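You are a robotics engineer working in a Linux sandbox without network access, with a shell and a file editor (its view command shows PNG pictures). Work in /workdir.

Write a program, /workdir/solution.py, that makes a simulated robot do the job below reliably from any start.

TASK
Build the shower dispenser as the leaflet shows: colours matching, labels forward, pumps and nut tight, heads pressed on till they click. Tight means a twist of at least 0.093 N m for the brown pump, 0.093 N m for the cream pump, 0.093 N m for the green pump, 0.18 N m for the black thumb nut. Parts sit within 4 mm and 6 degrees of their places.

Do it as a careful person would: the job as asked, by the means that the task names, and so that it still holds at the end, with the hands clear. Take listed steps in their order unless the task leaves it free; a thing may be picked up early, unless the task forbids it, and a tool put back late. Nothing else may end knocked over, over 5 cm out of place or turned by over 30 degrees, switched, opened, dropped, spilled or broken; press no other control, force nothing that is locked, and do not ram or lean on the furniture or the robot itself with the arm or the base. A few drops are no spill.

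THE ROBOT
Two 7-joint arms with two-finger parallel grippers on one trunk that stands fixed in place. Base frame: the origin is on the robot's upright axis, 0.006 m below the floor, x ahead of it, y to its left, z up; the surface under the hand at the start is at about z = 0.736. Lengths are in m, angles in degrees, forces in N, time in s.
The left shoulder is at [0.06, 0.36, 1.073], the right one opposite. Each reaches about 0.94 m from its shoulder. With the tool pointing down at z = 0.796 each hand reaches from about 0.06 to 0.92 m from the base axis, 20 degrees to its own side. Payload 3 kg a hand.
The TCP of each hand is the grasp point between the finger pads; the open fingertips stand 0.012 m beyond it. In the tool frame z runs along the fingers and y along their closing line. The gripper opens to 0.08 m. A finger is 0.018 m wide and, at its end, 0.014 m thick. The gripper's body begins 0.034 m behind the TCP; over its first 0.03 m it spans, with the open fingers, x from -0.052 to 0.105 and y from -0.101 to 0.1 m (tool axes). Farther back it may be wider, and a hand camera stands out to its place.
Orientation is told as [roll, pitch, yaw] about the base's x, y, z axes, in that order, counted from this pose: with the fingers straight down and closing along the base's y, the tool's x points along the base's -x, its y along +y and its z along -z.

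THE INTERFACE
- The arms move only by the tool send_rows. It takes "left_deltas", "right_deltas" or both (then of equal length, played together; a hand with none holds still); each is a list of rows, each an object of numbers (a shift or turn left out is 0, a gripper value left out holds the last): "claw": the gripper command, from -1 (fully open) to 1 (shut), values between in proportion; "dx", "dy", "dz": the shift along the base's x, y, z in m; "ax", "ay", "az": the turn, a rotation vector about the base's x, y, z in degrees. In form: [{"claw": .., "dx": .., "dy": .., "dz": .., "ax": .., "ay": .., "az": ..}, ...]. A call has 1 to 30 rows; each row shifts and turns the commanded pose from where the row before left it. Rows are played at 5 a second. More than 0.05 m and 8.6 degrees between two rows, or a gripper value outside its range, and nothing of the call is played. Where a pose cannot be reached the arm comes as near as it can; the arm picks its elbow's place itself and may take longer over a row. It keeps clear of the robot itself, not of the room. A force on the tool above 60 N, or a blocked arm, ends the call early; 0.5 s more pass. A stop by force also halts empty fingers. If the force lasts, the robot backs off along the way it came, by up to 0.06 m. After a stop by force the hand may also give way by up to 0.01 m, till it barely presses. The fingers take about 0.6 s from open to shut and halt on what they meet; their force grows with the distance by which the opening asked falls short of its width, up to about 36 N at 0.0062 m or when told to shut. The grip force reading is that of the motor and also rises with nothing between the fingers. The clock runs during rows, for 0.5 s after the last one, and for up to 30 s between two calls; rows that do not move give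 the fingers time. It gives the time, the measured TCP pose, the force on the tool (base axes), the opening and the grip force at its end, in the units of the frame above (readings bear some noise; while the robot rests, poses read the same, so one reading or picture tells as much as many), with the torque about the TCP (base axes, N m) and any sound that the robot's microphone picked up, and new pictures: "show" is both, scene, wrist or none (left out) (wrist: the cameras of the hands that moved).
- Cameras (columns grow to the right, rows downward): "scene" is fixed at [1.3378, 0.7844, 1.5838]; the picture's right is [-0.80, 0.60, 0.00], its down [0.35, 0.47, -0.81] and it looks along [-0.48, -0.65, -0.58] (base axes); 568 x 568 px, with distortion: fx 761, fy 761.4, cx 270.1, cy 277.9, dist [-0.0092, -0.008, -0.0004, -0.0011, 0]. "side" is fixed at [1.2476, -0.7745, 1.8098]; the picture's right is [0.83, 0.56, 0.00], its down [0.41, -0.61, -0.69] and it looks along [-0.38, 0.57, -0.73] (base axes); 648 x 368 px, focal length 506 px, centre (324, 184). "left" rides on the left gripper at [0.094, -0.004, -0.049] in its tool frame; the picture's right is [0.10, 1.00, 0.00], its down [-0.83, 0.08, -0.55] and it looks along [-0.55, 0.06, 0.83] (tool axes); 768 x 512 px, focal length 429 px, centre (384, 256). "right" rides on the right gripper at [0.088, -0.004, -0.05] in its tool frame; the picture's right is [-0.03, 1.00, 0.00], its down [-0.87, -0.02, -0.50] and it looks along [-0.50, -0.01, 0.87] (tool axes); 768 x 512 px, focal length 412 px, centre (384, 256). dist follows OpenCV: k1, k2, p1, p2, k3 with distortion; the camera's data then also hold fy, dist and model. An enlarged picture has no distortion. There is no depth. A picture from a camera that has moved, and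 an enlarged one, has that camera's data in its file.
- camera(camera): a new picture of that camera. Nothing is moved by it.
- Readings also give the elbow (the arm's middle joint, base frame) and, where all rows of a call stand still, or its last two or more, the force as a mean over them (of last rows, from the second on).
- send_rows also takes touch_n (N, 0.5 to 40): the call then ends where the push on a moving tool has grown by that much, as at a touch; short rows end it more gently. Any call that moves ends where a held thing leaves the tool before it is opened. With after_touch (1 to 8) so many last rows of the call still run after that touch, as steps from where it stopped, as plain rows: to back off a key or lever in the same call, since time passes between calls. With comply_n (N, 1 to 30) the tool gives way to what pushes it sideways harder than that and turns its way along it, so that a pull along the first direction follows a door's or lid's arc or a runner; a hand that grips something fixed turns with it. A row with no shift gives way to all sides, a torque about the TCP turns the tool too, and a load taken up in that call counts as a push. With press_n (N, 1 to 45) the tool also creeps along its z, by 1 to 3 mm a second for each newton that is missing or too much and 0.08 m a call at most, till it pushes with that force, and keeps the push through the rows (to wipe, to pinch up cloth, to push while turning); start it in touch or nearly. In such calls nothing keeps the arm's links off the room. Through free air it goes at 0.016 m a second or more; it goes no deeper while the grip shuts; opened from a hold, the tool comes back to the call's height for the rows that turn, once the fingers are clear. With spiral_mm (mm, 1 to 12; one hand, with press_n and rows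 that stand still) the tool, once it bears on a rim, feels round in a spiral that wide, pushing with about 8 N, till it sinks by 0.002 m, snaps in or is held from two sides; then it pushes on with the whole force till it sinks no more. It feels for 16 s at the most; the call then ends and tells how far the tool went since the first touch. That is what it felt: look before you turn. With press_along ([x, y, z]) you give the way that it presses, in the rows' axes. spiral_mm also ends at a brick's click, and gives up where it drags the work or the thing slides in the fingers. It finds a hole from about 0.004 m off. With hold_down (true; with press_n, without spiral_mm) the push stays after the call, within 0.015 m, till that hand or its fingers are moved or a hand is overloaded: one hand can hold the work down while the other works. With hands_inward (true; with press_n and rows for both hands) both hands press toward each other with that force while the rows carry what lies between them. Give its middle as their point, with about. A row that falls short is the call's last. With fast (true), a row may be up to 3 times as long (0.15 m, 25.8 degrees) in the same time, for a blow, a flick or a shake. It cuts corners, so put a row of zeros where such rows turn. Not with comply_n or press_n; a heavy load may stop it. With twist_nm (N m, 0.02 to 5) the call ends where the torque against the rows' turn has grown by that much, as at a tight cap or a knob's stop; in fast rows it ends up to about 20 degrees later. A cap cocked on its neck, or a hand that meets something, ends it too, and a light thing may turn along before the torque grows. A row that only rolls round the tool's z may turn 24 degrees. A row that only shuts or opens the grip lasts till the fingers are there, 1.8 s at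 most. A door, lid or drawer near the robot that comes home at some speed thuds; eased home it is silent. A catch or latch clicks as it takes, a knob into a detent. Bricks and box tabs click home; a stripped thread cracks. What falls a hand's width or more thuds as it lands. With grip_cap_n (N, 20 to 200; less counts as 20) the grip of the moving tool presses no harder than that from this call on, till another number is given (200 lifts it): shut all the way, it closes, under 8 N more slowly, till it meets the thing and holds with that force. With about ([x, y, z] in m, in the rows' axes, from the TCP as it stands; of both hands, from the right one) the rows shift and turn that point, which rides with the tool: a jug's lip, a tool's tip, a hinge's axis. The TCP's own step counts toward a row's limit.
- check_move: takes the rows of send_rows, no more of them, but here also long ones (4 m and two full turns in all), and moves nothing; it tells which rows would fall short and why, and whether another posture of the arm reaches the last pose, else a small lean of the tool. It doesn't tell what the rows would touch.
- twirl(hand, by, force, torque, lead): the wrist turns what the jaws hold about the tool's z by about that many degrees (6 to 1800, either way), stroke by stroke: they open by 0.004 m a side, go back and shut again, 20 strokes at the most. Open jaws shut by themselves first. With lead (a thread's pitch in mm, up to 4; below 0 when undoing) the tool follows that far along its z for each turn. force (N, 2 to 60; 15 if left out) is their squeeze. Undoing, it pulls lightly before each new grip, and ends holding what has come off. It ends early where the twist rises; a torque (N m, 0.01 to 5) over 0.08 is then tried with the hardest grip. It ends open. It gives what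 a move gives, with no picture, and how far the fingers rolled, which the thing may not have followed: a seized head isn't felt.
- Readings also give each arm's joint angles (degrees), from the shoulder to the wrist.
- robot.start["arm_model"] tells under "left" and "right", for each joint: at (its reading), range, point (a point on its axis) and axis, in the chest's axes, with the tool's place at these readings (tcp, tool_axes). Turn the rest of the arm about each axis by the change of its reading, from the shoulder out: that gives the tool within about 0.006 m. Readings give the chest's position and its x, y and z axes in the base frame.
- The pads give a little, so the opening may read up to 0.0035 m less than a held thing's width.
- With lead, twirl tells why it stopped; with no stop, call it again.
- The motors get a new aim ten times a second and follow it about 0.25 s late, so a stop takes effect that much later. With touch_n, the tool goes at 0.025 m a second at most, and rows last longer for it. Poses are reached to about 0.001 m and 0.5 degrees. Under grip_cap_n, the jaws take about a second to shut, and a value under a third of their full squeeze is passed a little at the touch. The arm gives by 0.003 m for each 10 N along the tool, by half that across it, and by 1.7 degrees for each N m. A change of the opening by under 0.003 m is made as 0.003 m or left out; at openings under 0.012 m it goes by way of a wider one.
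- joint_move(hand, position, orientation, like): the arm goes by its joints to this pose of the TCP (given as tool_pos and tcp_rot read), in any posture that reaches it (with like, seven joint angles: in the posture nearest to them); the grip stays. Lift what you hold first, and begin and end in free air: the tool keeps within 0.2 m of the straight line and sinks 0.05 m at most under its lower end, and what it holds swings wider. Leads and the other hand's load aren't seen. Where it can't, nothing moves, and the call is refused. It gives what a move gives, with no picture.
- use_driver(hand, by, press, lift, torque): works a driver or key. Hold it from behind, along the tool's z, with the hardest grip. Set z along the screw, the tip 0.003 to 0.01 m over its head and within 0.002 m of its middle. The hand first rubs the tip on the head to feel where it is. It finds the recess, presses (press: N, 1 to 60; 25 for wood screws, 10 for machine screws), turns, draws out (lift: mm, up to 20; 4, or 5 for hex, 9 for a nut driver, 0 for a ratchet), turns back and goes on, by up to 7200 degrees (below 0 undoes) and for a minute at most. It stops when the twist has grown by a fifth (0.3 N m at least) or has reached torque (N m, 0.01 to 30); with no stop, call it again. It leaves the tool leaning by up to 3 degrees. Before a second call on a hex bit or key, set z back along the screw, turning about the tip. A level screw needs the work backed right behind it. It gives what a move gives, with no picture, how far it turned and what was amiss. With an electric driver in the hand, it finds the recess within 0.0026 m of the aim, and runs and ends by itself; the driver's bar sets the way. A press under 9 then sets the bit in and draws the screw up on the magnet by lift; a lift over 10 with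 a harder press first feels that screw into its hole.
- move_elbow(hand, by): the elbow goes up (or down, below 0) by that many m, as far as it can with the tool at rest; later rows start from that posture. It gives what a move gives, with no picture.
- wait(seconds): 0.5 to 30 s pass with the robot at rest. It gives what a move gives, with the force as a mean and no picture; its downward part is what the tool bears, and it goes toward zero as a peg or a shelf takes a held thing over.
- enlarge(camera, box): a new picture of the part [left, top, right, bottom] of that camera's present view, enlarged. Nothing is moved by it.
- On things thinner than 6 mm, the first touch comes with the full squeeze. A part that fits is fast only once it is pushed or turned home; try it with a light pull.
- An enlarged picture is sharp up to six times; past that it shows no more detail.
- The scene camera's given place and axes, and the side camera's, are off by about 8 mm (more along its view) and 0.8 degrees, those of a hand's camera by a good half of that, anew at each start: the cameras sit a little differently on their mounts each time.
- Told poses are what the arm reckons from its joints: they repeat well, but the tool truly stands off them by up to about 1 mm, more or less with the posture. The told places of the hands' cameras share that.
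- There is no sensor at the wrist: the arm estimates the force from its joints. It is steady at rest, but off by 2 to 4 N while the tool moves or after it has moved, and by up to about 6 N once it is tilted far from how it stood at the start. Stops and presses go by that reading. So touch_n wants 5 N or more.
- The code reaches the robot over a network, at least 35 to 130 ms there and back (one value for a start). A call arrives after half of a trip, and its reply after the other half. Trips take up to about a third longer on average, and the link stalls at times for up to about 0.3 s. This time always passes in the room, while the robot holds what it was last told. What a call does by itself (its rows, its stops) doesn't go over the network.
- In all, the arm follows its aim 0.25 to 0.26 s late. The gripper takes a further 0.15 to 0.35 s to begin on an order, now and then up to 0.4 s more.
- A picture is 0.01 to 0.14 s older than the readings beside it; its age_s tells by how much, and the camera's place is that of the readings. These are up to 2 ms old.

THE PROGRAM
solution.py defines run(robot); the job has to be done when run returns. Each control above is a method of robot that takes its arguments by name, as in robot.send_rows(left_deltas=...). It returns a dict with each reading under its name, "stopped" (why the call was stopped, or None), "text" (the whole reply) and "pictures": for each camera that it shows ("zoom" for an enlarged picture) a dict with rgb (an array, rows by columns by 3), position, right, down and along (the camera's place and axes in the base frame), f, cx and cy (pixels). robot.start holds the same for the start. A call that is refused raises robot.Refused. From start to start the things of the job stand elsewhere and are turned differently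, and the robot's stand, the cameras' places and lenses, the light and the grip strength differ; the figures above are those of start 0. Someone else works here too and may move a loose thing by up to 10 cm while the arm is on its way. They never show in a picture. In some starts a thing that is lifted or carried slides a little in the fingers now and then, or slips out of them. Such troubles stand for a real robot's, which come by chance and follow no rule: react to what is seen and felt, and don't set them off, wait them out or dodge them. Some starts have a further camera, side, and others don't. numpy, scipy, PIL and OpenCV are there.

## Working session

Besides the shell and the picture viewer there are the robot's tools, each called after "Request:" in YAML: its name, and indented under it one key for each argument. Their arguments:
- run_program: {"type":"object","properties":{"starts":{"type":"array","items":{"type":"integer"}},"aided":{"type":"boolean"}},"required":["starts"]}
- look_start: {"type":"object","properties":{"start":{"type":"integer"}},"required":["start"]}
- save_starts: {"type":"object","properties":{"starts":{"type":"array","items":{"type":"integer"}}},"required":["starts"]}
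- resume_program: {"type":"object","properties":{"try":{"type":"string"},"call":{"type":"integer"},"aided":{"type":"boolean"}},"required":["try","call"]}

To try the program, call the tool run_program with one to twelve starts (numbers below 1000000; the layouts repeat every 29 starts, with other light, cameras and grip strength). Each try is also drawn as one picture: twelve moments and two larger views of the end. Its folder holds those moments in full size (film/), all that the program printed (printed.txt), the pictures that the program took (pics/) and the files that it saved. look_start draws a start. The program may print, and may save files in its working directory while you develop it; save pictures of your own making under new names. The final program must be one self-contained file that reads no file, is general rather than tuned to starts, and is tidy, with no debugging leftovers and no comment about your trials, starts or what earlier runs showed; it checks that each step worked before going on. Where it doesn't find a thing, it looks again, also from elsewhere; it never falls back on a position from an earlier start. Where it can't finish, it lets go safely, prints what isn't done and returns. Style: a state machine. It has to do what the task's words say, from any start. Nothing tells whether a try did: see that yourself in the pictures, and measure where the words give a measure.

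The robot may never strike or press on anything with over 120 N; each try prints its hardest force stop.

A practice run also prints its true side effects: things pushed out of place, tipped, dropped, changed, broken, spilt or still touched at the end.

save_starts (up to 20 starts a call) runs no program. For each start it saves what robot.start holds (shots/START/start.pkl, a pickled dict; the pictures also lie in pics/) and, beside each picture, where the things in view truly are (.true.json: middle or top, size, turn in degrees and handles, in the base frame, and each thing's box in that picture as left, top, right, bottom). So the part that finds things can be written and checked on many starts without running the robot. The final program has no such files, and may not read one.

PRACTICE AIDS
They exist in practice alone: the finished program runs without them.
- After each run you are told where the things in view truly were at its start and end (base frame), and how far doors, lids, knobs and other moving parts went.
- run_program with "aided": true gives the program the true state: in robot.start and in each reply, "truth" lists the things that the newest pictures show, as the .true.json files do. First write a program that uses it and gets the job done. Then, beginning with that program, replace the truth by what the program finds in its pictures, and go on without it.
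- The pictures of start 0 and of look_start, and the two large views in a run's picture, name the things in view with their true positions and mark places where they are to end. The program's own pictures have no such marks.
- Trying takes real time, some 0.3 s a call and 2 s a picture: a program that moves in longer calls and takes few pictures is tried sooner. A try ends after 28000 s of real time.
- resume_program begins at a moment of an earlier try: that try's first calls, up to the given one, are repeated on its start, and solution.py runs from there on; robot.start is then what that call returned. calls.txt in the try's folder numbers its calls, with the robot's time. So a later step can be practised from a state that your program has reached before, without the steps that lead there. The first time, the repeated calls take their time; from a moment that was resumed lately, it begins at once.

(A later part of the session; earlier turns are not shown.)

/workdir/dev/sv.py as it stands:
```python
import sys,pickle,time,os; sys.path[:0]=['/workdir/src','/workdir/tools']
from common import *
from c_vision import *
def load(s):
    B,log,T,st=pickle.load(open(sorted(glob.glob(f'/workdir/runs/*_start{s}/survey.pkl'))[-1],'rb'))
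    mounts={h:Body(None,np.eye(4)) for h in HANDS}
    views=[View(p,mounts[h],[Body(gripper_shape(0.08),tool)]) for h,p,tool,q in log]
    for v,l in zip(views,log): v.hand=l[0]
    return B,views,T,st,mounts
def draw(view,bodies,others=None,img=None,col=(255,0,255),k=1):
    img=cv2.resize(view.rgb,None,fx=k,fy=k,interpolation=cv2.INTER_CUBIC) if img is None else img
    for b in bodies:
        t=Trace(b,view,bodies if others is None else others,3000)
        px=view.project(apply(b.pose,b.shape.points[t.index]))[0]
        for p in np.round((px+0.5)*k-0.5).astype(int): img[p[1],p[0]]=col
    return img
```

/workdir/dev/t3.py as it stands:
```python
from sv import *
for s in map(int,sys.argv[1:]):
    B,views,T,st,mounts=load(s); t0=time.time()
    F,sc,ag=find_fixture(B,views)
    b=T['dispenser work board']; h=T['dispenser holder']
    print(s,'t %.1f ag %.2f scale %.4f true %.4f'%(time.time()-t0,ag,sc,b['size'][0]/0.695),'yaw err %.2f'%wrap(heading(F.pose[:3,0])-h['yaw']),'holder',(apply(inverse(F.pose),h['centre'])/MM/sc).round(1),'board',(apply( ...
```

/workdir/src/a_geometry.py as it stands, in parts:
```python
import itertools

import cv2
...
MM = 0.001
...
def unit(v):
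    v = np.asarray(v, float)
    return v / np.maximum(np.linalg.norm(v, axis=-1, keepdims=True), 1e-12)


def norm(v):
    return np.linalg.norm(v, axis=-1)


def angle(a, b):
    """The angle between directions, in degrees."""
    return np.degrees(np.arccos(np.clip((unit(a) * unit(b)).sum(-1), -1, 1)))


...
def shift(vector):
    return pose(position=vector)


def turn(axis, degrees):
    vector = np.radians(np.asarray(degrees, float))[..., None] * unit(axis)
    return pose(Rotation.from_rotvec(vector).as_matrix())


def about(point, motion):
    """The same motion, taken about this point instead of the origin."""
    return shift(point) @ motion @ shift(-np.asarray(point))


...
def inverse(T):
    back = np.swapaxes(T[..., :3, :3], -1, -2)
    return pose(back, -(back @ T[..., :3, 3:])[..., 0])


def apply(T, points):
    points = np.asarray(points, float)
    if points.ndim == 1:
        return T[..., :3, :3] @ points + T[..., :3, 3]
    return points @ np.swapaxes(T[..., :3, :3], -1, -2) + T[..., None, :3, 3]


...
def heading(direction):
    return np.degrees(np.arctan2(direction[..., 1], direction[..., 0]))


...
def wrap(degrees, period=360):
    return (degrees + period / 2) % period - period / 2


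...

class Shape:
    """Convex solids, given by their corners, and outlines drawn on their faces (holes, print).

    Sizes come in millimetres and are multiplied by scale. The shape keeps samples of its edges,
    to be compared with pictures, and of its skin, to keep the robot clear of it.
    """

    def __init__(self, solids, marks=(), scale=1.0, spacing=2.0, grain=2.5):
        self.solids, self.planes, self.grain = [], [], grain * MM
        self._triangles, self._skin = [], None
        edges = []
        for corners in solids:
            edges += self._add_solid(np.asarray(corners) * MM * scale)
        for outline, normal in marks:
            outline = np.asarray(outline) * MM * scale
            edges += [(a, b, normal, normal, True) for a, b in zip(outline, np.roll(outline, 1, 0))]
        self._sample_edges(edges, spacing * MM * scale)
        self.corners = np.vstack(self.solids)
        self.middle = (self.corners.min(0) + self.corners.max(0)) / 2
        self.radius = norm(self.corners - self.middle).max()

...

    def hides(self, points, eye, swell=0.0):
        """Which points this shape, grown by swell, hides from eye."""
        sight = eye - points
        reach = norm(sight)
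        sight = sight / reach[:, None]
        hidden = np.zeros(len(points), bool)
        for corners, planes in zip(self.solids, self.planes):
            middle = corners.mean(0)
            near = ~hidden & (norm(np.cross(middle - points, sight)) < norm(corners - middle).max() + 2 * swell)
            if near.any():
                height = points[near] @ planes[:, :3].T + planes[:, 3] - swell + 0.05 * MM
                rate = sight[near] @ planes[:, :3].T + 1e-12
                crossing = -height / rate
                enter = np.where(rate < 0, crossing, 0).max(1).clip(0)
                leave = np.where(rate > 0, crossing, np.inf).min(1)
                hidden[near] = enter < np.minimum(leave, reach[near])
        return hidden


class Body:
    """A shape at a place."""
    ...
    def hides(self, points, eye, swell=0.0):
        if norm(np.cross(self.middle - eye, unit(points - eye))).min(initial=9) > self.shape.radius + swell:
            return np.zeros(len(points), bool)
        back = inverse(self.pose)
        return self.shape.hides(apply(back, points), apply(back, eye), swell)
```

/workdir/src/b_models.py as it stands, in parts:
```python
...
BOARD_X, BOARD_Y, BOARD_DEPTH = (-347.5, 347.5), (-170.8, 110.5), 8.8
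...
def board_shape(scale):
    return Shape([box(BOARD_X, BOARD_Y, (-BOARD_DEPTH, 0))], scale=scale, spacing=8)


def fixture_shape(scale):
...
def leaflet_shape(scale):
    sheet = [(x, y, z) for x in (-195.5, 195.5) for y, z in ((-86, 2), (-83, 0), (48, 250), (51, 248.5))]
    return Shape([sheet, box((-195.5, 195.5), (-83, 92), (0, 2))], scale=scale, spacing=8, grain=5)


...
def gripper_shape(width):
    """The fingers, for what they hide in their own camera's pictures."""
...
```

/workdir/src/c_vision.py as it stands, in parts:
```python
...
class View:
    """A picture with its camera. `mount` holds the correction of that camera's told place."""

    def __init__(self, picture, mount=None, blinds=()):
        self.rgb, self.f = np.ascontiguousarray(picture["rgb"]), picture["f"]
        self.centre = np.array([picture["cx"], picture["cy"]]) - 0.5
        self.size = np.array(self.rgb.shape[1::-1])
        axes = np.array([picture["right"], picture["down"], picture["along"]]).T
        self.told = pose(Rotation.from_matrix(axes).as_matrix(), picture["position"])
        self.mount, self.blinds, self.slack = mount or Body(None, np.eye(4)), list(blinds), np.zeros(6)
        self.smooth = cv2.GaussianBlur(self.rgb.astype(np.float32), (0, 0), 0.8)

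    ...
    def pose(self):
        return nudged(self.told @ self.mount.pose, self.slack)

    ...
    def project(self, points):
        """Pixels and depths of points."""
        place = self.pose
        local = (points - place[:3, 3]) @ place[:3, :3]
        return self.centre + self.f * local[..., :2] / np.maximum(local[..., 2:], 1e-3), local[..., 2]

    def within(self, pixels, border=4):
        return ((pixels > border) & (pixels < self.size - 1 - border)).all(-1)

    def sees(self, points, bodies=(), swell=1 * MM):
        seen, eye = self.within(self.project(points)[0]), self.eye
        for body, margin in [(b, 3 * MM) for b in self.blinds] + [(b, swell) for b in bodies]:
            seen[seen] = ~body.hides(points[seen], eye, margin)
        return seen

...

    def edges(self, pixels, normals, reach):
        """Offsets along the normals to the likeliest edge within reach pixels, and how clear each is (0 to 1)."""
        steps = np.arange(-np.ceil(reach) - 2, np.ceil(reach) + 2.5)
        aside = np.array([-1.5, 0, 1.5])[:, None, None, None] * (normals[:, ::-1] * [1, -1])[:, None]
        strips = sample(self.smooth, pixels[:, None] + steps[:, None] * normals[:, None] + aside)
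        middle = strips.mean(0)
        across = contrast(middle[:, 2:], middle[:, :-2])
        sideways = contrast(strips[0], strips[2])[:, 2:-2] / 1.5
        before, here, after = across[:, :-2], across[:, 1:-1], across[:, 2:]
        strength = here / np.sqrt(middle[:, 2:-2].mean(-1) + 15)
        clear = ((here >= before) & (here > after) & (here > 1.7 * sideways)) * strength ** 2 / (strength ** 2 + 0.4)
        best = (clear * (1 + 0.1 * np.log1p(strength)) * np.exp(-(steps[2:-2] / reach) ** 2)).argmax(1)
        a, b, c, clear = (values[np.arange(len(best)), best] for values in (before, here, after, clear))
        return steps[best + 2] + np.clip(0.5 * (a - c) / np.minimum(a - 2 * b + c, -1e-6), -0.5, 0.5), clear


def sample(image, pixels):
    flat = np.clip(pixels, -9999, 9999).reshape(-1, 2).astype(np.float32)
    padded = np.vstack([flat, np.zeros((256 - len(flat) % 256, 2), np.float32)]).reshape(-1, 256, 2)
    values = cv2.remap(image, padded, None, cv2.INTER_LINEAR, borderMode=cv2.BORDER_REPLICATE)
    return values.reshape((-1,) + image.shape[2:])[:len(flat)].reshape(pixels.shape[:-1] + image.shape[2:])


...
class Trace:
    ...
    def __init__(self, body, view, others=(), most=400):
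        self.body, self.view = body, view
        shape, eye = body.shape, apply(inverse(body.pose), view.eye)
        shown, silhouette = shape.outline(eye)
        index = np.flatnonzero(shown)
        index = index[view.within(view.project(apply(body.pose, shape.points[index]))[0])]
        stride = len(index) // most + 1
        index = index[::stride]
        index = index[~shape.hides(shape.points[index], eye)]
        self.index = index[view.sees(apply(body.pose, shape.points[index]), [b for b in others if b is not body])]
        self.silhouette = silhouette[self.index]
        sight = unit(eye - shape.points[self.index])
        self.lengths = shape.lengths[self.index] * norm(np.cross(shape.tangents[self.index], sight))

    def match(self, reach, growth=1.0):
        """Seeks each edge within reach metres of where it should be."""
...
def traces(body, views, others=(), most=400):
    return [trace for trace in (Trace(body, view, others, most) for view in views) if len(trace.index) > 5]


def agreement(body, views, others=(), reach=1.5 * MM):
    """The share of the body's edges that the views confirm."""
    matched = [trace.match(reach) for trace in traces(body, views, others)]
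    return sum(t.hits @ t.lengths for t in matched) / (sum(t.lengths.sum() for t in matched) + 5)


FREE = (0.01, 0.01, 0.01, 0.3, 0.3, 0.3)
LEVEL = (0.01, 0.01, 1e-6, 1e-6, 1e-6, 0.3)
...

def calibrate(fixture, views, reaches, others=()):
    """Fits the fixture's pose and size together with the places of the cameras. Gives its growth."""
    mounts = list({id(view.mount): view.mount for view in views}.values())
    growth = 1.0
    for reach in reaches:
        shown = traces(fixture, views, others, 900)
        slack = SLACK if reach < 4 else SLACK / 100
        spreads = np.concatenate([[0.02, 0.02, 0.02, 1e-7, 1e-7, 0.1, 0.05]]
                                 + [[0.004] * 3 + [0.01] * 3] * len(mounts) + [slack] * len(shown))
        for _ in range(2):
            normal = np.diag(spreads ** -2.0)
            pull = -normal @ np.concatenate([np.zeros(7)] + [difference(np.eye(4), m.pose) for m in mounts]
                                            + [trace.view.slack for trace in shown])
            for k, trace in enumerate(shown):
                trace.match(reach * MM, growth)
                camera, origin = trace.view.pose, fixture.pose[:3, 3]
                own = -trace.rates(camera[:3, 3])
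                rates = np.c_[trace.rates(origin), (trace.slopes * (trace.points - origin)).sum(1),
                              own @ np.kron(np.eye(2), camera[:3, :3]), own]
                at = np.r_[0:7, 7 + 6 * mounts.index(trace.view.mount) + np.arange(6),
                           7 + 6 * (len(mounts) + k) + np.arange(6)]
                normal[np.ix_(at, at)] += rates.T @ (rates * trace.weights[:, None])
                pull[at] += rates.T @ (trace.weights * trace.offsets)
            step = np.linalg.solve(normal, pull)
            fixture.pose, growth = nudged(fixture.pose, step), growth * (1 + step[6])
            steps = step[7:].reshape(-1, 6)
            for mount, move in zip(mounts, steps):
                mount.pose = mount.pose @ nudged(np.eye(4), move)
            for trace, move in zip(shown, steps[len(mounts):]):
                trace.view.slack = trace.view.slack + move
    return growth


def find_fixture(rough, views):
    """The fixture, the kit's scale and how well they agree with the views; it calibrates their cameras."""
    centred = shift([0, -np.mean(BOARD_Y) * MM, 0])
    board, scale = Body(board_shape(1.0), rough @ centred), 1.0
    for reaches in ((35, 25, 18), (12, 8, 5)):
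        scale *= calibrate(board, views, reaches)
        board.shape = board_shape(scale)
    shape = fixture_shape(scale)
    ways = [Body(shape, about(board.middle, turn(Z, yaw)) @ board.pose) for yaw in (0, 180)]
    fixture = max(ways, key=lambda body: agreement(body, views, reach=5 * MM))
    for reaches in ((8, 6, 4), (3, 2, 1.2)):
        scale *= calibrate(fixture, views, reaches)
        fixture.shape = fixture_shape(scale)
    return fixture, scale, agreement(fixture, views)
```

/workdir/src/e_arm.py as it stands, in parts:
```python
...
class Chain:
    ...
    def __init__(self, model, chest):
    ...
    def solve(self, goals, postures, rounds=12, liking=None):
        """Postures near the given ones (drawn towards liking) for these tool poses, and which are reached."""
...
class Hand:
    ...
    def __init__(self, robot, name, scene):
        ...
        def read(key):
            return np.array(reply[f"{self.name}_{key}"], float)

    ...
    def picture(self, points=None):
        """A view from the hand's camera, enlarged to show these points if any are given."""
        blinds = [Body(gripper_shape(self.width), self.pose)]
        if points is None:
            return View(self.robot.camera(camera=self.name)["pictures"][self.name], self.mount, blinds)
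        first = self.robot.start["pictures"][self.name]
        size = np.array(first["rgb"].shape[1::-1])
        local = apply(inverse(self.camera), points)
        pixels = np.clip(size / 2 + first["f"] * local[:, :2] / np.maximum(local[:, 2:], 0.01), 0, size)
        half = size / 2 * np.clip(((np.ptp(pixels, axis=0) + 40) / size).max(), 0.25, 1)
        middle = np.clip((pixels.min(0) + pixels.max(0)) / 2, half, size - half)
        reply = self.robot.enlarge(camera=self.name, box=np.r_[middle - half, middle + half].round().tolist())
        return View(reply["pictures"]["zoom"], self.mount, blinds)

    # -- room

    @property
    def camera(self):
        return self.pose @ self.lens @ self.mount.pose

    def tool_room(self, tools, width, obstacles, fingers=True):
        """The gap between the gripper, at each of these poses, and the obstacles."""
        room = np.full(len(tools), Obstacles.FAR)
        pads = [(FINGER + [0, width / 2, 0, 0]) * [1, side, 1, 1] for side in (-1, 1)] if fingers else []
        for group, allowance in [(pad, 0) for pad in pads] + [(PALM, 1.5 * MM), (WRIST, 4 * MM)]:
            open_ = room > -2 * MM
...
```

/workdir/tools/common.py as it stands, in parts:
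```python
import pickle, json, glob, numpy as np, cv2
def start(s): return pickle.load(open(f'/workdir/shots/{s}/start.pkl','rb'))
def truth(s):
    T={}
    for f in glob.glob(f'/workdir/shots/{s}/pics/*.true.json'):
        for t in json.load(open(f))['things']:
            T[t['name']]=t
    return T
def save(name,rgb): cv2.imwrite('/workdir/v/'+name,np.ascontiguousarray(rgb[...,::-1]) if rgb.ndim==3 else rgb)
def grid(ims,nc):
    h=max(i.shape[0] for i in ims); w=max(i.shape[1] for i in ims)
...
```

View /workdir/v/a.png

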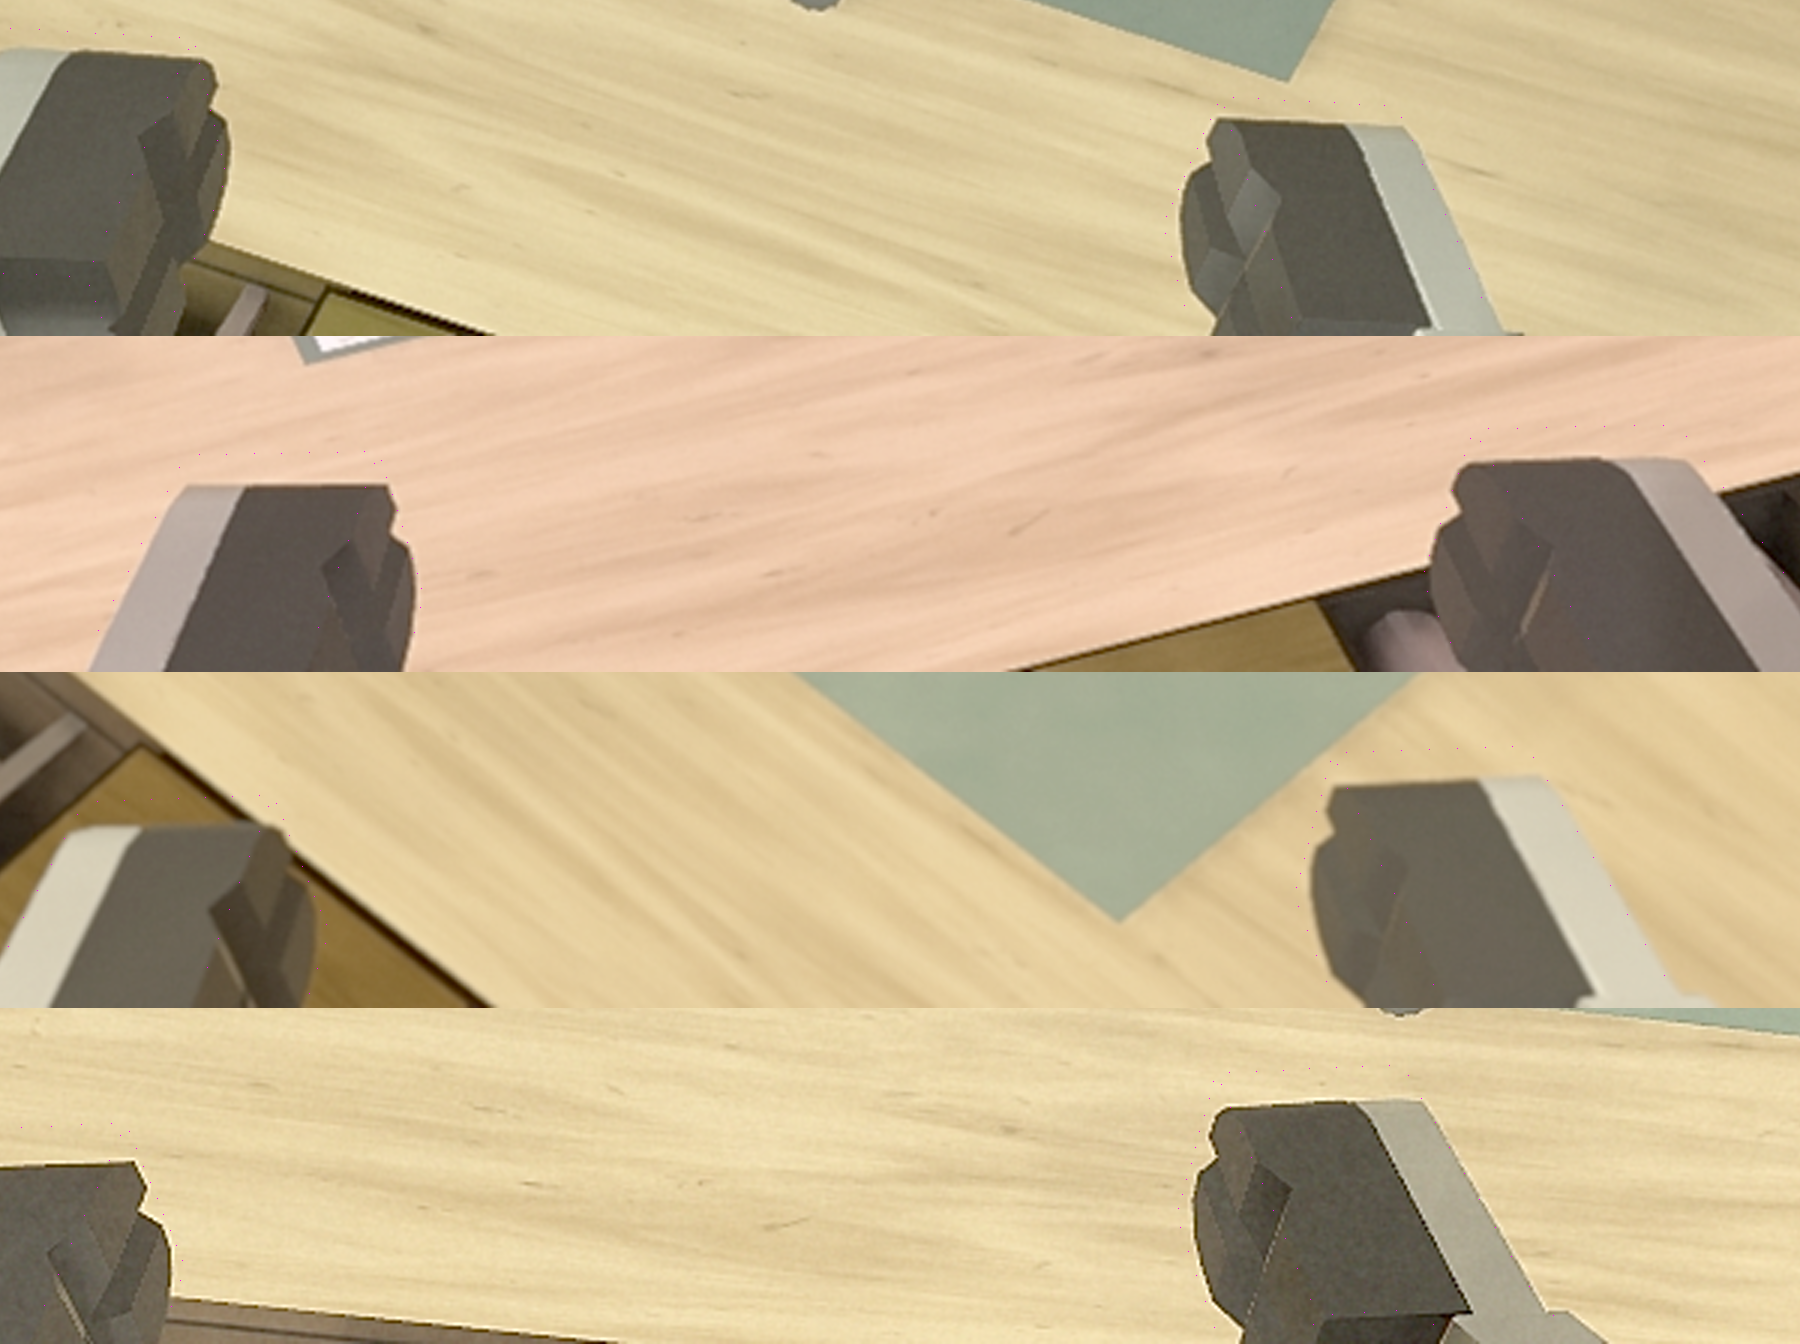

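```bash
cd /workdir && python - <<'E'
s=open('src/a_geometry.py').read()
s=s.replace("self.corners = np.vstack(self.solids)","self.corners = np.vstack(self.solids or self.points)")
open('src/a_geometry.py','w').write(s)
s=open('src/c_vision.py').read()
i=s.index("def find_fixture")
s=s[:i]+'''def find_fixture(rough, views):
    """The fixture, the kit's scale and how well they agree with the views; it calibrates their cameras."""
    for scale in (1.0, 1.06, 0.95, 1.1):
        for view in views:
            view.mount.pose, view.slack = np.eye(4), np.zeros(6)
        board = Body(board_shape(scale), rough @ shift([0, -np.mean(BOARD_Y) * MM, 0]))
        for reaches in ((35, 25, 18), (15, 12, 8, 5)):
            scale *= calibrate(board, views, reaches)
            board.shape = board_shape(scale)
        shape = fixture_shape(scale)
        ways = [Body(shape, about(board.middle, turn(Z, yaw)) @ board.pose) for yaw in (0, 180)]
        fixture = max(ways, key=lambda body: agreement(body, views, reach=5 * MM))
        for reaches in ((8, 6, 4), (3, 2, 1.2)):
            scale *= calibrate(fixture, views, reaches)
            fixture.shape = fixture_shape(scale)
        if agreement(fixture, views) > 0.67:
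            break
    return fixture, scale, agreement(fixture, views)
'''
open('src/c_vision.py','w').write(s)
E
cat > dev/t5.py <<'E'
from sv import *
import inspect, c_vision
src=inspect.getsource(calibrate).replace("[0.02, 0.02, 0.02, 1e-7","[0.02, 0.02, 1e-7, 1e-7").replace("def calibrate","def cal2"); exec(src)
rows=[]
for s in range(29):
    B,views,T,st,mounts=load(s)
    F,sc,ag=find_fixture(B,views)
    zt=np.mean([T['dispenser holder']['centre'][2]-59.85*MM*sc, T['dispenser work board']['centre'][2]-30.15*MM*sc])
    dz=zt-F.pose[2,3]
    F.pose=shift(Z*dz)@F.pose
    for m in mounts.values(): m.pose=m.pose@shift(-Z*dz)
    cal2(F,views,(6,4,3,2,1.2))
    for v in views:
        v.slack=np.zeros(6); tool=v.blinds[0].pose
        eye=apply(inverse(tool),v.eye)
        for side in (-1,1):
            # rectified patch on the plane x=8.75
            ys=np.arange(36,62,0.05); zs=np.arange(-8,16,0.05)
            P=np.stack(np.meshgrid([8.75],ys*side,zs,indexing='ij'),-1)[0]*MM
            px=v.project(apply(tool,P.reshape(-1,3)))[0].reshape(P.shape[:2]+(2,))
            I=sample(v.smooth,px).mean(-1)
            if not v.within(px[(ys>44)&(ys<56)][:,(zs>2)&(zs<6)]).all(): continue
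            g=np.gradient(ndimage.gaussian_filter1d(I[:,(zs>2)&(zs<6)].mean(1),3)); m=(ys>46)&(ys<53); yb=ys[m][g[m].argmax()]
            m=(ys>yb+2); yo=ys[m][np.abs(g[m]).argmax()]
            g=np.gradient(ndimage.gaussian_filter1d(I[(ys>yb-6)&(ys<yb-2)].mean(0),3)); m=zs>6; z=zs[m][g[m].argmax()]
            rows.append((s,v.hand=='left',side,yb,yo,z,*eye/MM))
R=np.array(rows,float); np.save('/tmp/R.npy',R)
for h in (0,1):
  for side in (-1,1):
    r=R[(R[:,1]==h)&(R[:,2]==side)]; print(h,side,len(r),np.median(r[:,3:6],0).round(2),(1.48*np.median(np.abs(r[:,3:6]-np.median(r[:,3:6],0)),0)).round(2))
for s in range(29):
    o=[]
    for h in (0,1):
        a=[np.median(R[(R[:,0]==s)&(R[:,1]==h)&(R[:,2]==sd)][:,3:],0) for sd in (-1,1)]
        o+=[(a[0][0]+a[1][0])/2,(a[1][0]-a[0][0])/2,(a[0][2]+a[1][2])/2]
    print(s,np.round(o,2),end=' | ' if s%2==0 else '\n')
E
OPENBLAS_NUM_THREADS=1 python dev/t5.py 2>&1 | grep -v Warn
```

```text
  return _methods._mean(a, axis=axis, dtype=dtype,
  ret = um.true_divide(
0 -1 112 [49.75 54.8   9.7 ] [0.37 0.41 0.44]
0 1 112 [49.5  54.35  9.87] [0.37 0.44 0.55]
1 -1 108 [49.65 54.6  10.1 ] [0.33 0.52 0.37]
1 1 104 [49.67 54.7   9.9 ] [0.41 0.44 0.3 ]
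0 [49.44 -0.09  9.92 49.47  0.35 10.04] | 1 [49.74 -0.24  9.41 49.7   0.15  9.51]
2 [49.64 -0.34 10.   49.9  -0.05 10.44] | 3 [49.92  0.12 10.52 49.64 -0.41 10.34]
4 [49.67  0.05  9.47 49.39  0.09 10.09] | 5 [49.84 -0.14 11.02 49.69 -0.14 10.19]
6 [ 4.981e+01 -1.000e-02  9.190e+00  4.977e+01  1.000e-01  9.660e+00] | 7 [49.26 -0.19  9.64 49.66 -0.09  9.9 ]
8 [ 4.999e+01  1.100e-01  1.002e+01  4.957e+01 -2.000e-02  1.022e+01] | 9 [49.62 -0.22  9.86 49.65  0.   10.02]
10 [49.79 -0.29  9.77 49.69  0.06 10.01] | 11 [nan nan nan nan nan nan]
12 [49.89 -0.29  9.61 49.79 -0.09 10.36] | 13 [49.77 -0.22  9.95 49.97  0.25  9.45]
14 [49.21 -0.16  9.47   nan   nan   nan] | 15 [49.45 -0.1   9.56 49.57 -0.22  9.94]
16 [49.19 -0.11  9.9  49.8   0.2   9.86] | 17 [49.75 -0.42  9.56   nan   nan   nan]
18 [ 4.980e+01 -2.500e-01  9.470e+00  4.992e+01  2.000e-02  1.010e+01] | 19 [4.949e+01 1.000e-02 1.025e+01 4.955e+01 0.000e+00 1.041e+01]
20 [49.54  0.06  9.24 49.72 -0.07  9.96] | 21 [  nan   nan   nan 49.99  0.26  9.29]
22 [50.06 -0.06  9.74   nan   nan   nan] | 23 [49.56 -0.09 10.11 49.3  -0.07  9.4 ]
24 [49.7  -0.27  9.66 49.65 -0.2   9.72] | 25 [ 4.949e+01 -4.000e-02  1.017e+01  4.934e+01 -2.900e-01  9.660e+00]
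26 [ 4.979e+01 -1.000e-02  9.290e+00  4.980e+01  4.000e-01  1.007e+01] | 27 [ 4.940e+01 -1.500e-01  1.002e+01  4.944e+01 -4.000e-02  9.970e+00]
28 [49.61 -0.26  9.72 49.71  0.31 10.19] | 
```

```bash
cd /workdir && python - <<'E'
s=open('src/a_geometry.py').read()
s=s.replace("import itertools\n","import copy\nimport itertools\nfrom functools import cached_property\n")
s=s.replace('''        self._triangles, self._skin = [], None
''','''        self._triangles = []
''')
i=s.index("    @property\n    def skin"); j=s.index("    def hides(self, points, eye, swell=0.0):\n        \"\"\"Which")
s=s[:i]+'''    @cached_property
    def skin(self):
        points = []
        for triangle in self._triangles:
            sides = norm(np.roll(triangle, 1, 0) - np.roll(triangle, 2, 0))
            tip, a, b = np.roll(triangle, -sides.argmin(), 0)
            base = np.linspace(a, b, int(1.5 * sides.min() / self.grain) + 2)
            points.append(np.linspace(base, tip, int(1.5 * sides.max() / self.grain) + 2).reshape(-1, 3))
        points = np.vstack([self.corners, self.points[self.sharp]] + points)
        return thinned(points, self.grain)

    def outline(self, eyes):
        """Which edge samples show from each eye, leaving aside what hides them."""
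        one, two = (eyes @ normals.T > (normals * self.points).sum(1) for normals in (self.one, self.two))
        return (one != two) | (self.sharp & one)

'''+s[j:]
s=s.replace('''class Shape:
''','''def thinned(points, grain):
    return points[np.unique(np.round(points / grain), axis=0, return_index=True)[1]]


class Shape:
''')
open('src/a_geometry.py','w').write(s)

s=open('src/b_models.py').read()
s+='''

def fingertip_shape(width):
    """The lines on the fingertips by which a hand's camera is calibrated."""
    lines = [((9.65, -4), (9.65, 7)), ((14.6, -4), (14.6, 7)), ((3, 9.9), (13, 9.9))]
    return Shape([], [([(8.75, side * (width / MM / 2 + y), z) for y, z in ends], X)
                      for ends in lines for side in (-1, 1)], spacing=1)
'''
open('src/b_models.py','w').write(s)

s=open('src/c_vision.py').read()
s=s.replace('''    def __init__(self, picture, mount=None, blinds=()):''','''    def __init__(self, picture, mount=None, tool=None, width=None):''')
s=s.replace('''        self.mount, self.blinds, self.slack = mount or Body(None, np.eye(4)), list(blinds), np.zeros(6)
''','''        self.mount, self.slack, self.tool, self.width = mount or Body(None, np.eye(4)), np.zeros(6), tool, width
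        self.blinds = [] if tool is None else [Body(gripper_shape(width), tool)]
''')
s=s.replace('''        shown, silhouette = shape.outline(eye)
        index = np.flatnonzero(shown)
''','''        index = np.flatnonzero(shape.outline(eye))
''').replace('''        self.silhouette = silhouette[self.index]
''','')
s=s.replace('''    def edges(self, pixels, normals, reach):''','''    def fingertips(self):
        """The trace of the camera's own fingertips, which does not depend on where the arm stands."""
        rigid = copy.copy(self)
        rigid.slack, rigid.blinds = np.zeros(6), []
        return traces(Body(fingertip_shape(self.width), self.tool), [rigid])

    @cached_property
    def edge_distances(self):
        """For eight directions, the distance from each pixel to an edge that runs that way, in quarter pixels."""
        roots = 2 * np.sqrt(cv2.GaussianBlur(self.smooth, (0, 0), 0.7) + 15)
        grey = unit(roots)
        slopes = [cv2.Sobel(roots, -1, *order, scale=0.25) for order in ((1, 0), (0, 1))]
        gx, gy = (2.4 * g - 1.4 * grey * (g * grey).sum(-1, keepdims=True) for g in slopes)
        double = ((gx + 1j * gy) ** 2).mean(-1)
        slope = 100 * np.sqrt(double)
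        edges = cv2.Canny(slope.real.astype(np.int16), slope.imag.astype(np.int16), 35, 75, L2gradient=True) > 0
        way = np.angle(-double, deg=True) / 2
        maps = [cv2.distanceTransform(np.uint8(~edges | (np.abs(wrap(way - 22.5 * k, 180)) > 24)), cv2.DIST_L2, 3)
                for k in range(8)]
        return np.uint8(np.minimum(maps, 63) * 4)

    def edges(self, pixels, normals, reach):''')
s=s.replace('''def calibrate(fixture, views, reaches, others=()):''','''def calibrate(fixture, views, reaches, others=(), tips=()):''')
s=s.replace('''                pull[at] += rates.T @ (trace.weights * trace.offsets)
            step = np.linalg.solve(normal, pull)
            fixture.pose''','''                pull[at] += rates.T @ (trace.weights * trace.offsets)
            for trace in tips:
                camera = trace.match(MM).view.pose
                rates = -trace.rates(camera[:3, 3]) @ np.kron(np.eye(2), camera[:3, :3])
                at = 7 + 6 * mounts.index(trace.view.mount) + np.arange(6)
                normal[np.ix_(at, at)] += rates.T @ (rates * trace.weights[:, None])
                pull[at] += rates.T @ (trace.weights * trace.offsets)
            step = np.linalg.solve(normal, pull)
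            fixture.pose''')
s=s.replace('''            break
    return fixture, scale, agreement(fixture, views)
''','''            break
    tips = [trace for view in views for trace in view.fingertips()]
    mounts = {trace.view.mount for trace in tips}
    for mount in mounts:
        depth = set_depth(mount, [trace for trace in tips if trace.view.mount is mount])
        fixture.pose = shift(-Z * depth / len(mounts)) @ fixture.pose
    scale *= calibrate(fixture, views, (6, 4, 3, 2, 1.2), tips=tips)
    fixture.shape = fixture_shape(scale)
    return fixture, scale, agreement(fixture, views)
''')
s=s.replace('''def find_fixture(''','''def set_depth(mount, tips):
    """Moves a camera along its view till it sees its fingertips where they are. Gives how far."""
    first, depths, hits = mount.pose, np.arange(-16, 17) * MM, []
    for depth in depths:
        mount.pose = first @ shift(Z * depth)
        hits.append(sum(trace.match(1.5 * MM).hits.sum() for trace in tips))
    mount.pose = first @ shift(Z * depths[np.argmax(hits)])
    return depths[np.argmax(hits)]


def find_fixture(''')
s=s.replace('''FREE = (0.01''','''def likeness(shape, poses, moves, views, others=(), blur=3 * MM):
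    """A quick guess of agreement() for each of many poses near one place, after each of these moves."""
    centre = apply(poses, shape.middle).mean(0)
    falloff = np.arange(256, dtype=np.float32) / 4
    hits, total = np.zeros((len(poses), len(moves))), np.full(len(poses), 1e-6)
    for view in views:
        middle, depth = view.project(centre)
        if depth < 0.03 or not view.within(middle, -shape.radius * view.f / depth):
            continue
        eyes = apply(inverse(poses), view.eye)
        weights = shape.outline(eyes) * shape.lengths * np.sqrt(1.001 - (unit(eyes) @ shape.tangents.T) ** 2)
        sums, count = weights.sum(1), 64
        marks = (np.cumsum(sums) - sums)[:, None] + sums[:, None] * (np.arange(count) + 0.5) / count
        index = np.searchsorted(np.cumsum(weights), marks) % weights.shape[1]
        points = apply(poses, shape.points[index])
        pixels = view.project(points)[0]
        ahead = view.project(apply(poses, (shape.points + 1e-4 * shape.tangents)[index]))[0]
        way = np.round(heading(ahead - pixels) / 22.5).astype(np.int32) % 8
        seen = view.sees(points.reshape(-1, 3), others).reshape(index.shape).astype(np.float32)
        spots = pixels.round().astype(np.int32) @ np.int32([1, view.size[0]]) + way * np.int32(view.size.prod())
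        steps = (view.project(centre + moves)[0] - middle).round().astype(np.int32) @ np.int32([1, view.size[0]])
        near = np.exp(-(falloff * np.float32(depth / (blur * view.f))) ** 2)
        found = near[view.edge_distances.take(spots[..., None] + steps, mode="clip")]
        hits += (seen[:, None] @ found)[:, 0]
        total += seen.sum(1)
    return hits / (0.7 * total + 0.3 * total.max() + 5)[:, None]


FREE = (0.01''')
open('src/c_vision.py','w').write(s)
s=open('dev/sv.py').read()
s=s.replace("[Body(gripper_shape(0.08),tool)]","tool,0.08")
open('dev/sv.py','w').write(s)
s=open('src/e_arm.py').read()
s=s.replace("        blinds = [Body(gripper_shape(self.width), self.pose)]\n","").replace("self.mount, blinds)","self.mount, self.pose, self.width)")
open('src/e_arm.py','w').write(s)
E
OPENBLAS_NUM_THREADS=1 python dev/t3.py $(seq 0 28) | sed 's/board.*//' | cut -c1-3,10-100 | paste - -
```

```text
0 tg 0.78 scale 0.9973 true 0.9971 yaw err 0.45 holder [-0.5  0.4 59.8] 	1 tg 0.81 scale 0.9946 true 0.9928 yaw err 0.39 holder [ 0.5  0.7 60.6] 
2 tg 0.80 scale 1.0428 true 1.0432 yaw err 0.53 holder [-0.3  0.3 56.6] 	3 tg 0.80 scale 1.0614 true 1.0604 yaw err 0.44 holder [ 0.5 -0.7 59.6] 
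4 tg 0.81 scale 1.0367 true 1.0360 yaw err -0.18 holder [ 0.3  0.4 59.6] 	5 tg 0.78 scale 1.0489 true 1.0489 yaw err -0.22 holder [-0.4  0.2 59.2] 
6 tg 0.75 scale 1.0640 true 1.0633 yaw err 0.09 holder [ 0.1  0.1 60.1] 	7 tg 0.70 scale 0.9971 true 0.9957 yaw err -0.00 holder [-0.5 -0.4 56.5] 
8 tg 0.80 scale 1.0593 true 1.0590 yaw err -0.17 holder [-0.6  0.4 59.6] 	9 tg 0.77 scale 1.0195 true 1.0201 yaw err 0.22 holder [ 0.5  0.7 60.2] 
10 ag 0.78 scale 1.0444 true 1.0446 yaw err 0.39 holder [-0.5 -0.3 59.9] 	11 ag 0.81 scale 1.0567 true 1.0590 yaw err 0.02 holder [ 0.5  0.2 55.6] 
12 ag 0.77 scale 0.9908 true 0.9899 yaw err 0.07 holder [-0.1  0.7 57. ] 	13 ag 0.81 scale 0.9864 true 0.9856 yaw err 0.29 holder [-0.9 -1.1 60.1] 
14 ag 0.74 scale 1.0477 true 1.0489 yaw err 0.39 holder [ 0.5  0.8 59.6] 	15 ag 0.76 scale 1.0108 true 1.0101 yaw err -0.18 holder [-0.4  0.4 59.9] 
16 ag 0.81 scale 0.9833 true 0.9827 yaw err -0.38 holder [ 0.   0.  59.7] 	17 ag 0.76 scale 1.0279 true 1.0273 yaw err 0.36 holder [ 0.5 -0.6 60.2] 
18 ag 0.79 scale 1.0647 true 1.0647 yaw err 0.15 holder [-0.   0.3 60.3] 	19 ag 0.77 scale 1.0171 true 1.0158 yaw err 0.09 holder [ 0.1  0.1 59.3] 
20 ag 0.75 scale 0.9960 true 0.9957 yaw err 0.45 holder [ 0.1  1.  59.1] 	21 ag 0.80 scale 1.0522 true 1.0532 yaw err 0.08 holder [ 0.2 -0.9 57.5] 
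22 ag 0.78 scale 0.9979 true 0.9971 yaw err -0.09 holder [-0.4 -0.7 60.6] 	23 ag 0.79 scale 0.9923 true 0.9957 yaw err -0.39 holder [ 1.  -0.3 76.4] 
24 ag 0.81 scale 0.9875 true 0.9871 yaw err -0.47 holder [ 0.2  0.4 60. ] 	25 ag 0.78 scale 1.0353 true 1.0345 yaw err -0.19 holder [-0.2 -0.1 59.2] 
26 ag 0.75 scale 0.9867 true 0.9856 yaw err -0.01 holder [ 0.1  0.7 60.2] 	27 ag 0.75 scale 1.0546 true 1.0561 yaw err -0.46 holder [ 0.6  0.2 60. ] 
28 ag 0.75 scale 0.9840 true 0.9842 yaw err -0.39 holder [ 0.3  0.1 60.2] 	
```

```bash
cd /workdir && python - <<'E'
s=open('src/c_vision.py').read()
i=s.index("def set_depth")
s=s[:i]+'''def seat_camera(tips):
    """Shifts a hand's camera till it sees its own fingertips where they are."""
    body, mount = tips[0].body, tips[0].view.mount
    mount.pose = np.eye(4)
    depths, moves = box([0], [0], np.arange(-18, 19) * MM), box(*[np.arange(-14, 14, 0.5) * MM] * 2, [0])
    score = -(norm(depths[:, None] + moves) / 0.04) ** 2 * len(tips)
    for trace in tips:
        axes = trace.view.pose[:3, :3].T
        score += likeness(body.shape, shift(depths @ axes) @ trace.body.pose, moves @ axes, [trace.view], blur=0.6 * MM)
    depth, move = np.unravel_index(score.argmax(), score.shape)
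    mount.pose = shift(-depths[depth] - moves[move])


def find_fixture(rough, views):
    """The fixture and the kit's scale, or None. This calibrates the cameras of the views."""
    tips = [trace for view in views for trace in view.fingertips()]
    for least, scale in itertools.product((0.68, 0.55), (1.0, 1.06, 0.95)):
        for view in views:
            view.slack = np.zeros(6)
        for mount in {trace.view.mount for trace in tips}:
            seat_camera([trace for trace in tips if trace.view.mount is mount])
        board = Body(board_shape(scale), rough @ shift([0, -np.mean(BOARD_Y) * MM, 0]))
        for reaches in ((35, 25, 18), (15, 12, 8, 5)):
            scale *= calibrate(board, views, tips, reaches)
            board.shape = board_shape(scale)
        shape = fixture_shape(scale)
        ways = [Body(shape, about(board.middle, turn(Z, yaw)) @ board.pose) for yaw in (0, 180)]
        fixture = max(ways, key=lambda body: agreement(body, views, reach=5 * MM))
        for reaches in ((8, 6, 4), (3, 2, 1.2)):
            scale *= calibrate(fixture, views, tips, reaches)
            fixture.shape = fixture_shape(scale)
        if agreement(fixture, views) > least:
            return fixture, scale
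    return None
'''
s=s.replace("def calibrate(fixture, views, reaches, others=(), tips=()):","def calibrate(fixture, views, tips, reaches, others=()):")
open('src/c_vision.py','w').write(s)
s=open('dev/t3.py').read()
s=s.replace("F,sc,ag=find_fixture(B,views)","F,sc=find_fixture(B,views); ag=agreement(F,views); pickle.dump((F.pose,sc,{h:m.pose for h,m in mounts.items()},[v.slack for v in views]),open(f'/workdir/cache/fix{s}.pkl','wb'))")
open('dev/t3.py','w').write(s)
E
mkdir -p cache; OPENBLAS_NUM_THREADS=1 python dev/t3.py $(seq 0 28) | sed 's/board.*//; s/scale.*holder//' | paste - - -
```

```text
0 t 2.0 ag 0.78  [-0.5  0.4 59.8] 	1 t 2.0 ag 0.81  [ 0.5  0.7 60.6] 	2 t 2.0 ag 0.80  [-0.3  0.3 59.6] 
3 t 2.0 ag 0.78  [ 0.4 -0.9 58.5] 	4 t 2.0 ag 0.80  [ 0.3  0.4 59.6] 	5 t 1.9 ag 0.78  [-0.4  0.2 59.2] 
6 t 1.9 ag 0.74  [ 0.1  0.1 60.1] 	7 t 1.9 ag 0.75  [ 0.3 -0.2 59.7] 	8 t 1.9 ag 0.80  [-0.6  0.4 59.6] 
9 t 1.9 ag 0.76  [ 0.5  0.7 60.2] 	10 t 1.9 ag 0.78  [-0.5 -0.3 59.9] 	11 t 2.0 ag 0.81  [ 0.8  0.1 57.7] 
12 t 1.9 ag 0.77  [-0.2  0.7 59.6] 	13 t 1.9 ag 0.81  [-0.8 -1.1 60.2] 	14 t 1.9 ag 0.74  [ 0.5  0.8 59.6] 
15 t 1.9 ag 0.76  [-0.4  0.4 59.9] 	16 t 2.0 ag 0.81  [ 0.   0.  59.7] 	17 t 2.0 ag 0.76  [ 0.5 -0.6 60.2] 
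18 t 2.8 ag 0.79  [-0.   0.3 60.3] 	19 t 1.9 ag 0.77  [ 0.1  0.1 59.3] 	20 t 1.9 ag 0.75  [-0.   1.  59.8] 
21 t 1.9 ag 0.80  [ 0.3 -0.7 60.1] 	22 t 2.0 ag 0.78  [-0.5 -0.7 59.8] 	23 t 1.9 ag 0.78  [ 0.7 -0.1 59.7] 
24 t 2.0 ag 0.80  [ 0.2  0.4 60. ] 	25 t 1.9 ag 0.79  [-0.2 -0.1 59.2] 	26 t 1.9 ag 0.75  [ 0.1  0.7 60.2] 
27 t 1.9 ag 0.75  [ 0.6  0.2 60. ] 	28 t 1.9 ag 0.75  [ 0.3  0.1 60.2] 	
```

```bash
cd /workdir && cat >> dev/sv.py <<'E'
def ready(s):
    B,views,T,st,mounts=load(s)
    P,sc,ms,sl=pickle.load(open(f'/workdir/cache/fix{s}.pkl','rb'))
    for h in ms: mounts[h].pose=ms[h]
    for v,k in zip(views,sl): v.slack=k
    return Body(fixture_shape(sc),P),sc,views,T,st
E
cat > dev/t6.py <<'E'
from sv import *
ims=[]
for s in range(29):
    F,sc,views,T,st=ready(s)
    L=T.get('shower dispenser leaflet'); K=T.get('pyjama basket'); y0=heading(F.pose[:3,0])
    f=lambda t:(t and ((apply(inverse(F.pose),t['centre'])/MM).round().astype(int).tolist(),(np.array(t['size'])/MM).round().astype(int).tolist(),round(wrap(t['yaw']-y0))))
    print(s,f(L),f(K))
    if s in (1,3,7):
        k=L['size'][0]/0.391
        lf=Body(leaflet_shape(k),shift(L['centre'])@turn(Z,L['yaw'])); lf.pose=lf.pose@shift(-lf.shape.middle)
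        sv=View(st['pictures']['scene']); 
        for v in (sv,views[3],views[4]): ims.append(draw(v,[lf],k=1)[:512,:640])
save('a.png',grid(ims,3))
E
OPENBLAS_NUM_THREADS=1 python dev/t6.py
```

```text
0 ([0, 259, 115], [391, 179, 247], 0) ([-556, 50, 35], [318, 231, 87], 91)
1 ([0, 260, 124], [421, 193, 266], 0) ([-554, 50, 32], [313, 223, 80], 90)
2 ([36, 273, 114], [392, 180, 247], -1) ([-555, 49, 32], [288, 241, 83], 89)
3 ([-23, 238, 116], [403, 185, 255], 4) ([-555, 47, 31], [300, 233, 84], 90)
4 ([0, 259, 126], [427, 196, 270], 0) ([-556, 49, 32], [317, 246, 81], 90)
5 ([28, 267, 128], [437, 200, 276], 0) ([-556, 49, 31], [334, 246, 81], 90)
6 ([0, 259, 133], [448, 206, 283], 0) ([-555, 48, 35], [327, 223, 87], 90)
7 ([-33, 250, 119], [407, 187, 257], 0) ([-555, 51, 35], [321, 224, 89], 90)
8 ([-34, 268, 120], [409, 187, 258], 0) ([-556, 48, 32], [301, 258, 84], 90)
9 ([-6, 249, 133], [451, 207, 285], 2) ([-555, 50, 31], [326, 224, 81], 90)
10 ([61, 266, 123], [418, 192, 264], 3) ([-556, 48, 35], [301, 257, 89], 90)
11 ([2, 257, 116], [404, 185, 255], 0) ([-554, 49, 32], [307, 246, 87], 90)
12 ([0, 260, 118], [401, 184, 254], 0) ([-555, 52, 34], [315, 245, 86], 90)
13 ([-7, 273, 123], [415, 191, 262], 0) ([-556, 50, 33], [329, 258, 82], 90)
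14 ([-41, 255, 118], [405, 186, 256], -2) ([-554, 48, 33], [315, 241, 86], 90)
15 ([80, 276, 120], [404, 185, 255], 1) ([-556, 51, 35], [317, 251, 86], 90)
16 ([6, 265, 120], [407, 187, 257], 1) ([-555, 51, 33], [326, 233, 83], 90)
17 ([30, 270, 128], [434, 199, 274], -1) ([-555, 49, 35], [290, 229, 89], 90)
18 ([-38, 266, 120], [410, 188, 259], 3) ([-555, 48, 35], [313, 231, 89], 90)
19 ([0, 261, 132], [447, 205, 282], 0) ([-555, 50, 35], [292, 226, 88], 90)
20 ([-1, 259, 117], [397, 182, 251], 0) ([-555, 51, 32], [314, 232, 80], 90)
21 ([-14, 261, 130], [442, 203, 280], 0) ([-555, 49, 36], [287, 222, 92], 90)
22 ([10, 267, 133], [449, 206, 284], 0) ([-555, 49, 32], [334, 229, 82], 90)
23 ([11, 271, 127], [430, 197, 272], 0) ([-555, 50, 30], [322, 245, 79], 90)
24 ([0, 260, 118], [399, 183, 252], 0) ([-554, 50, 37], [323, 257, 92], 90)
25 ([0, 258, 117], [401, 184, 253], 0) ([-555, 49, 36], [306, 225, 91], 90)
26 ([-73, 264, 117], [396, 182, 250], -3) ([-555, 51, 33], [298, 234, 83], 90)
27 ([-37, 266, 115], [396, 182, 250], -1) ([-554, 49, 30], [302, 250, 80], 90)
28 ([8, 248, 121], [411, 188, 259], -5) ([-555, 51, 34], [294, 231, 86], 90)
```

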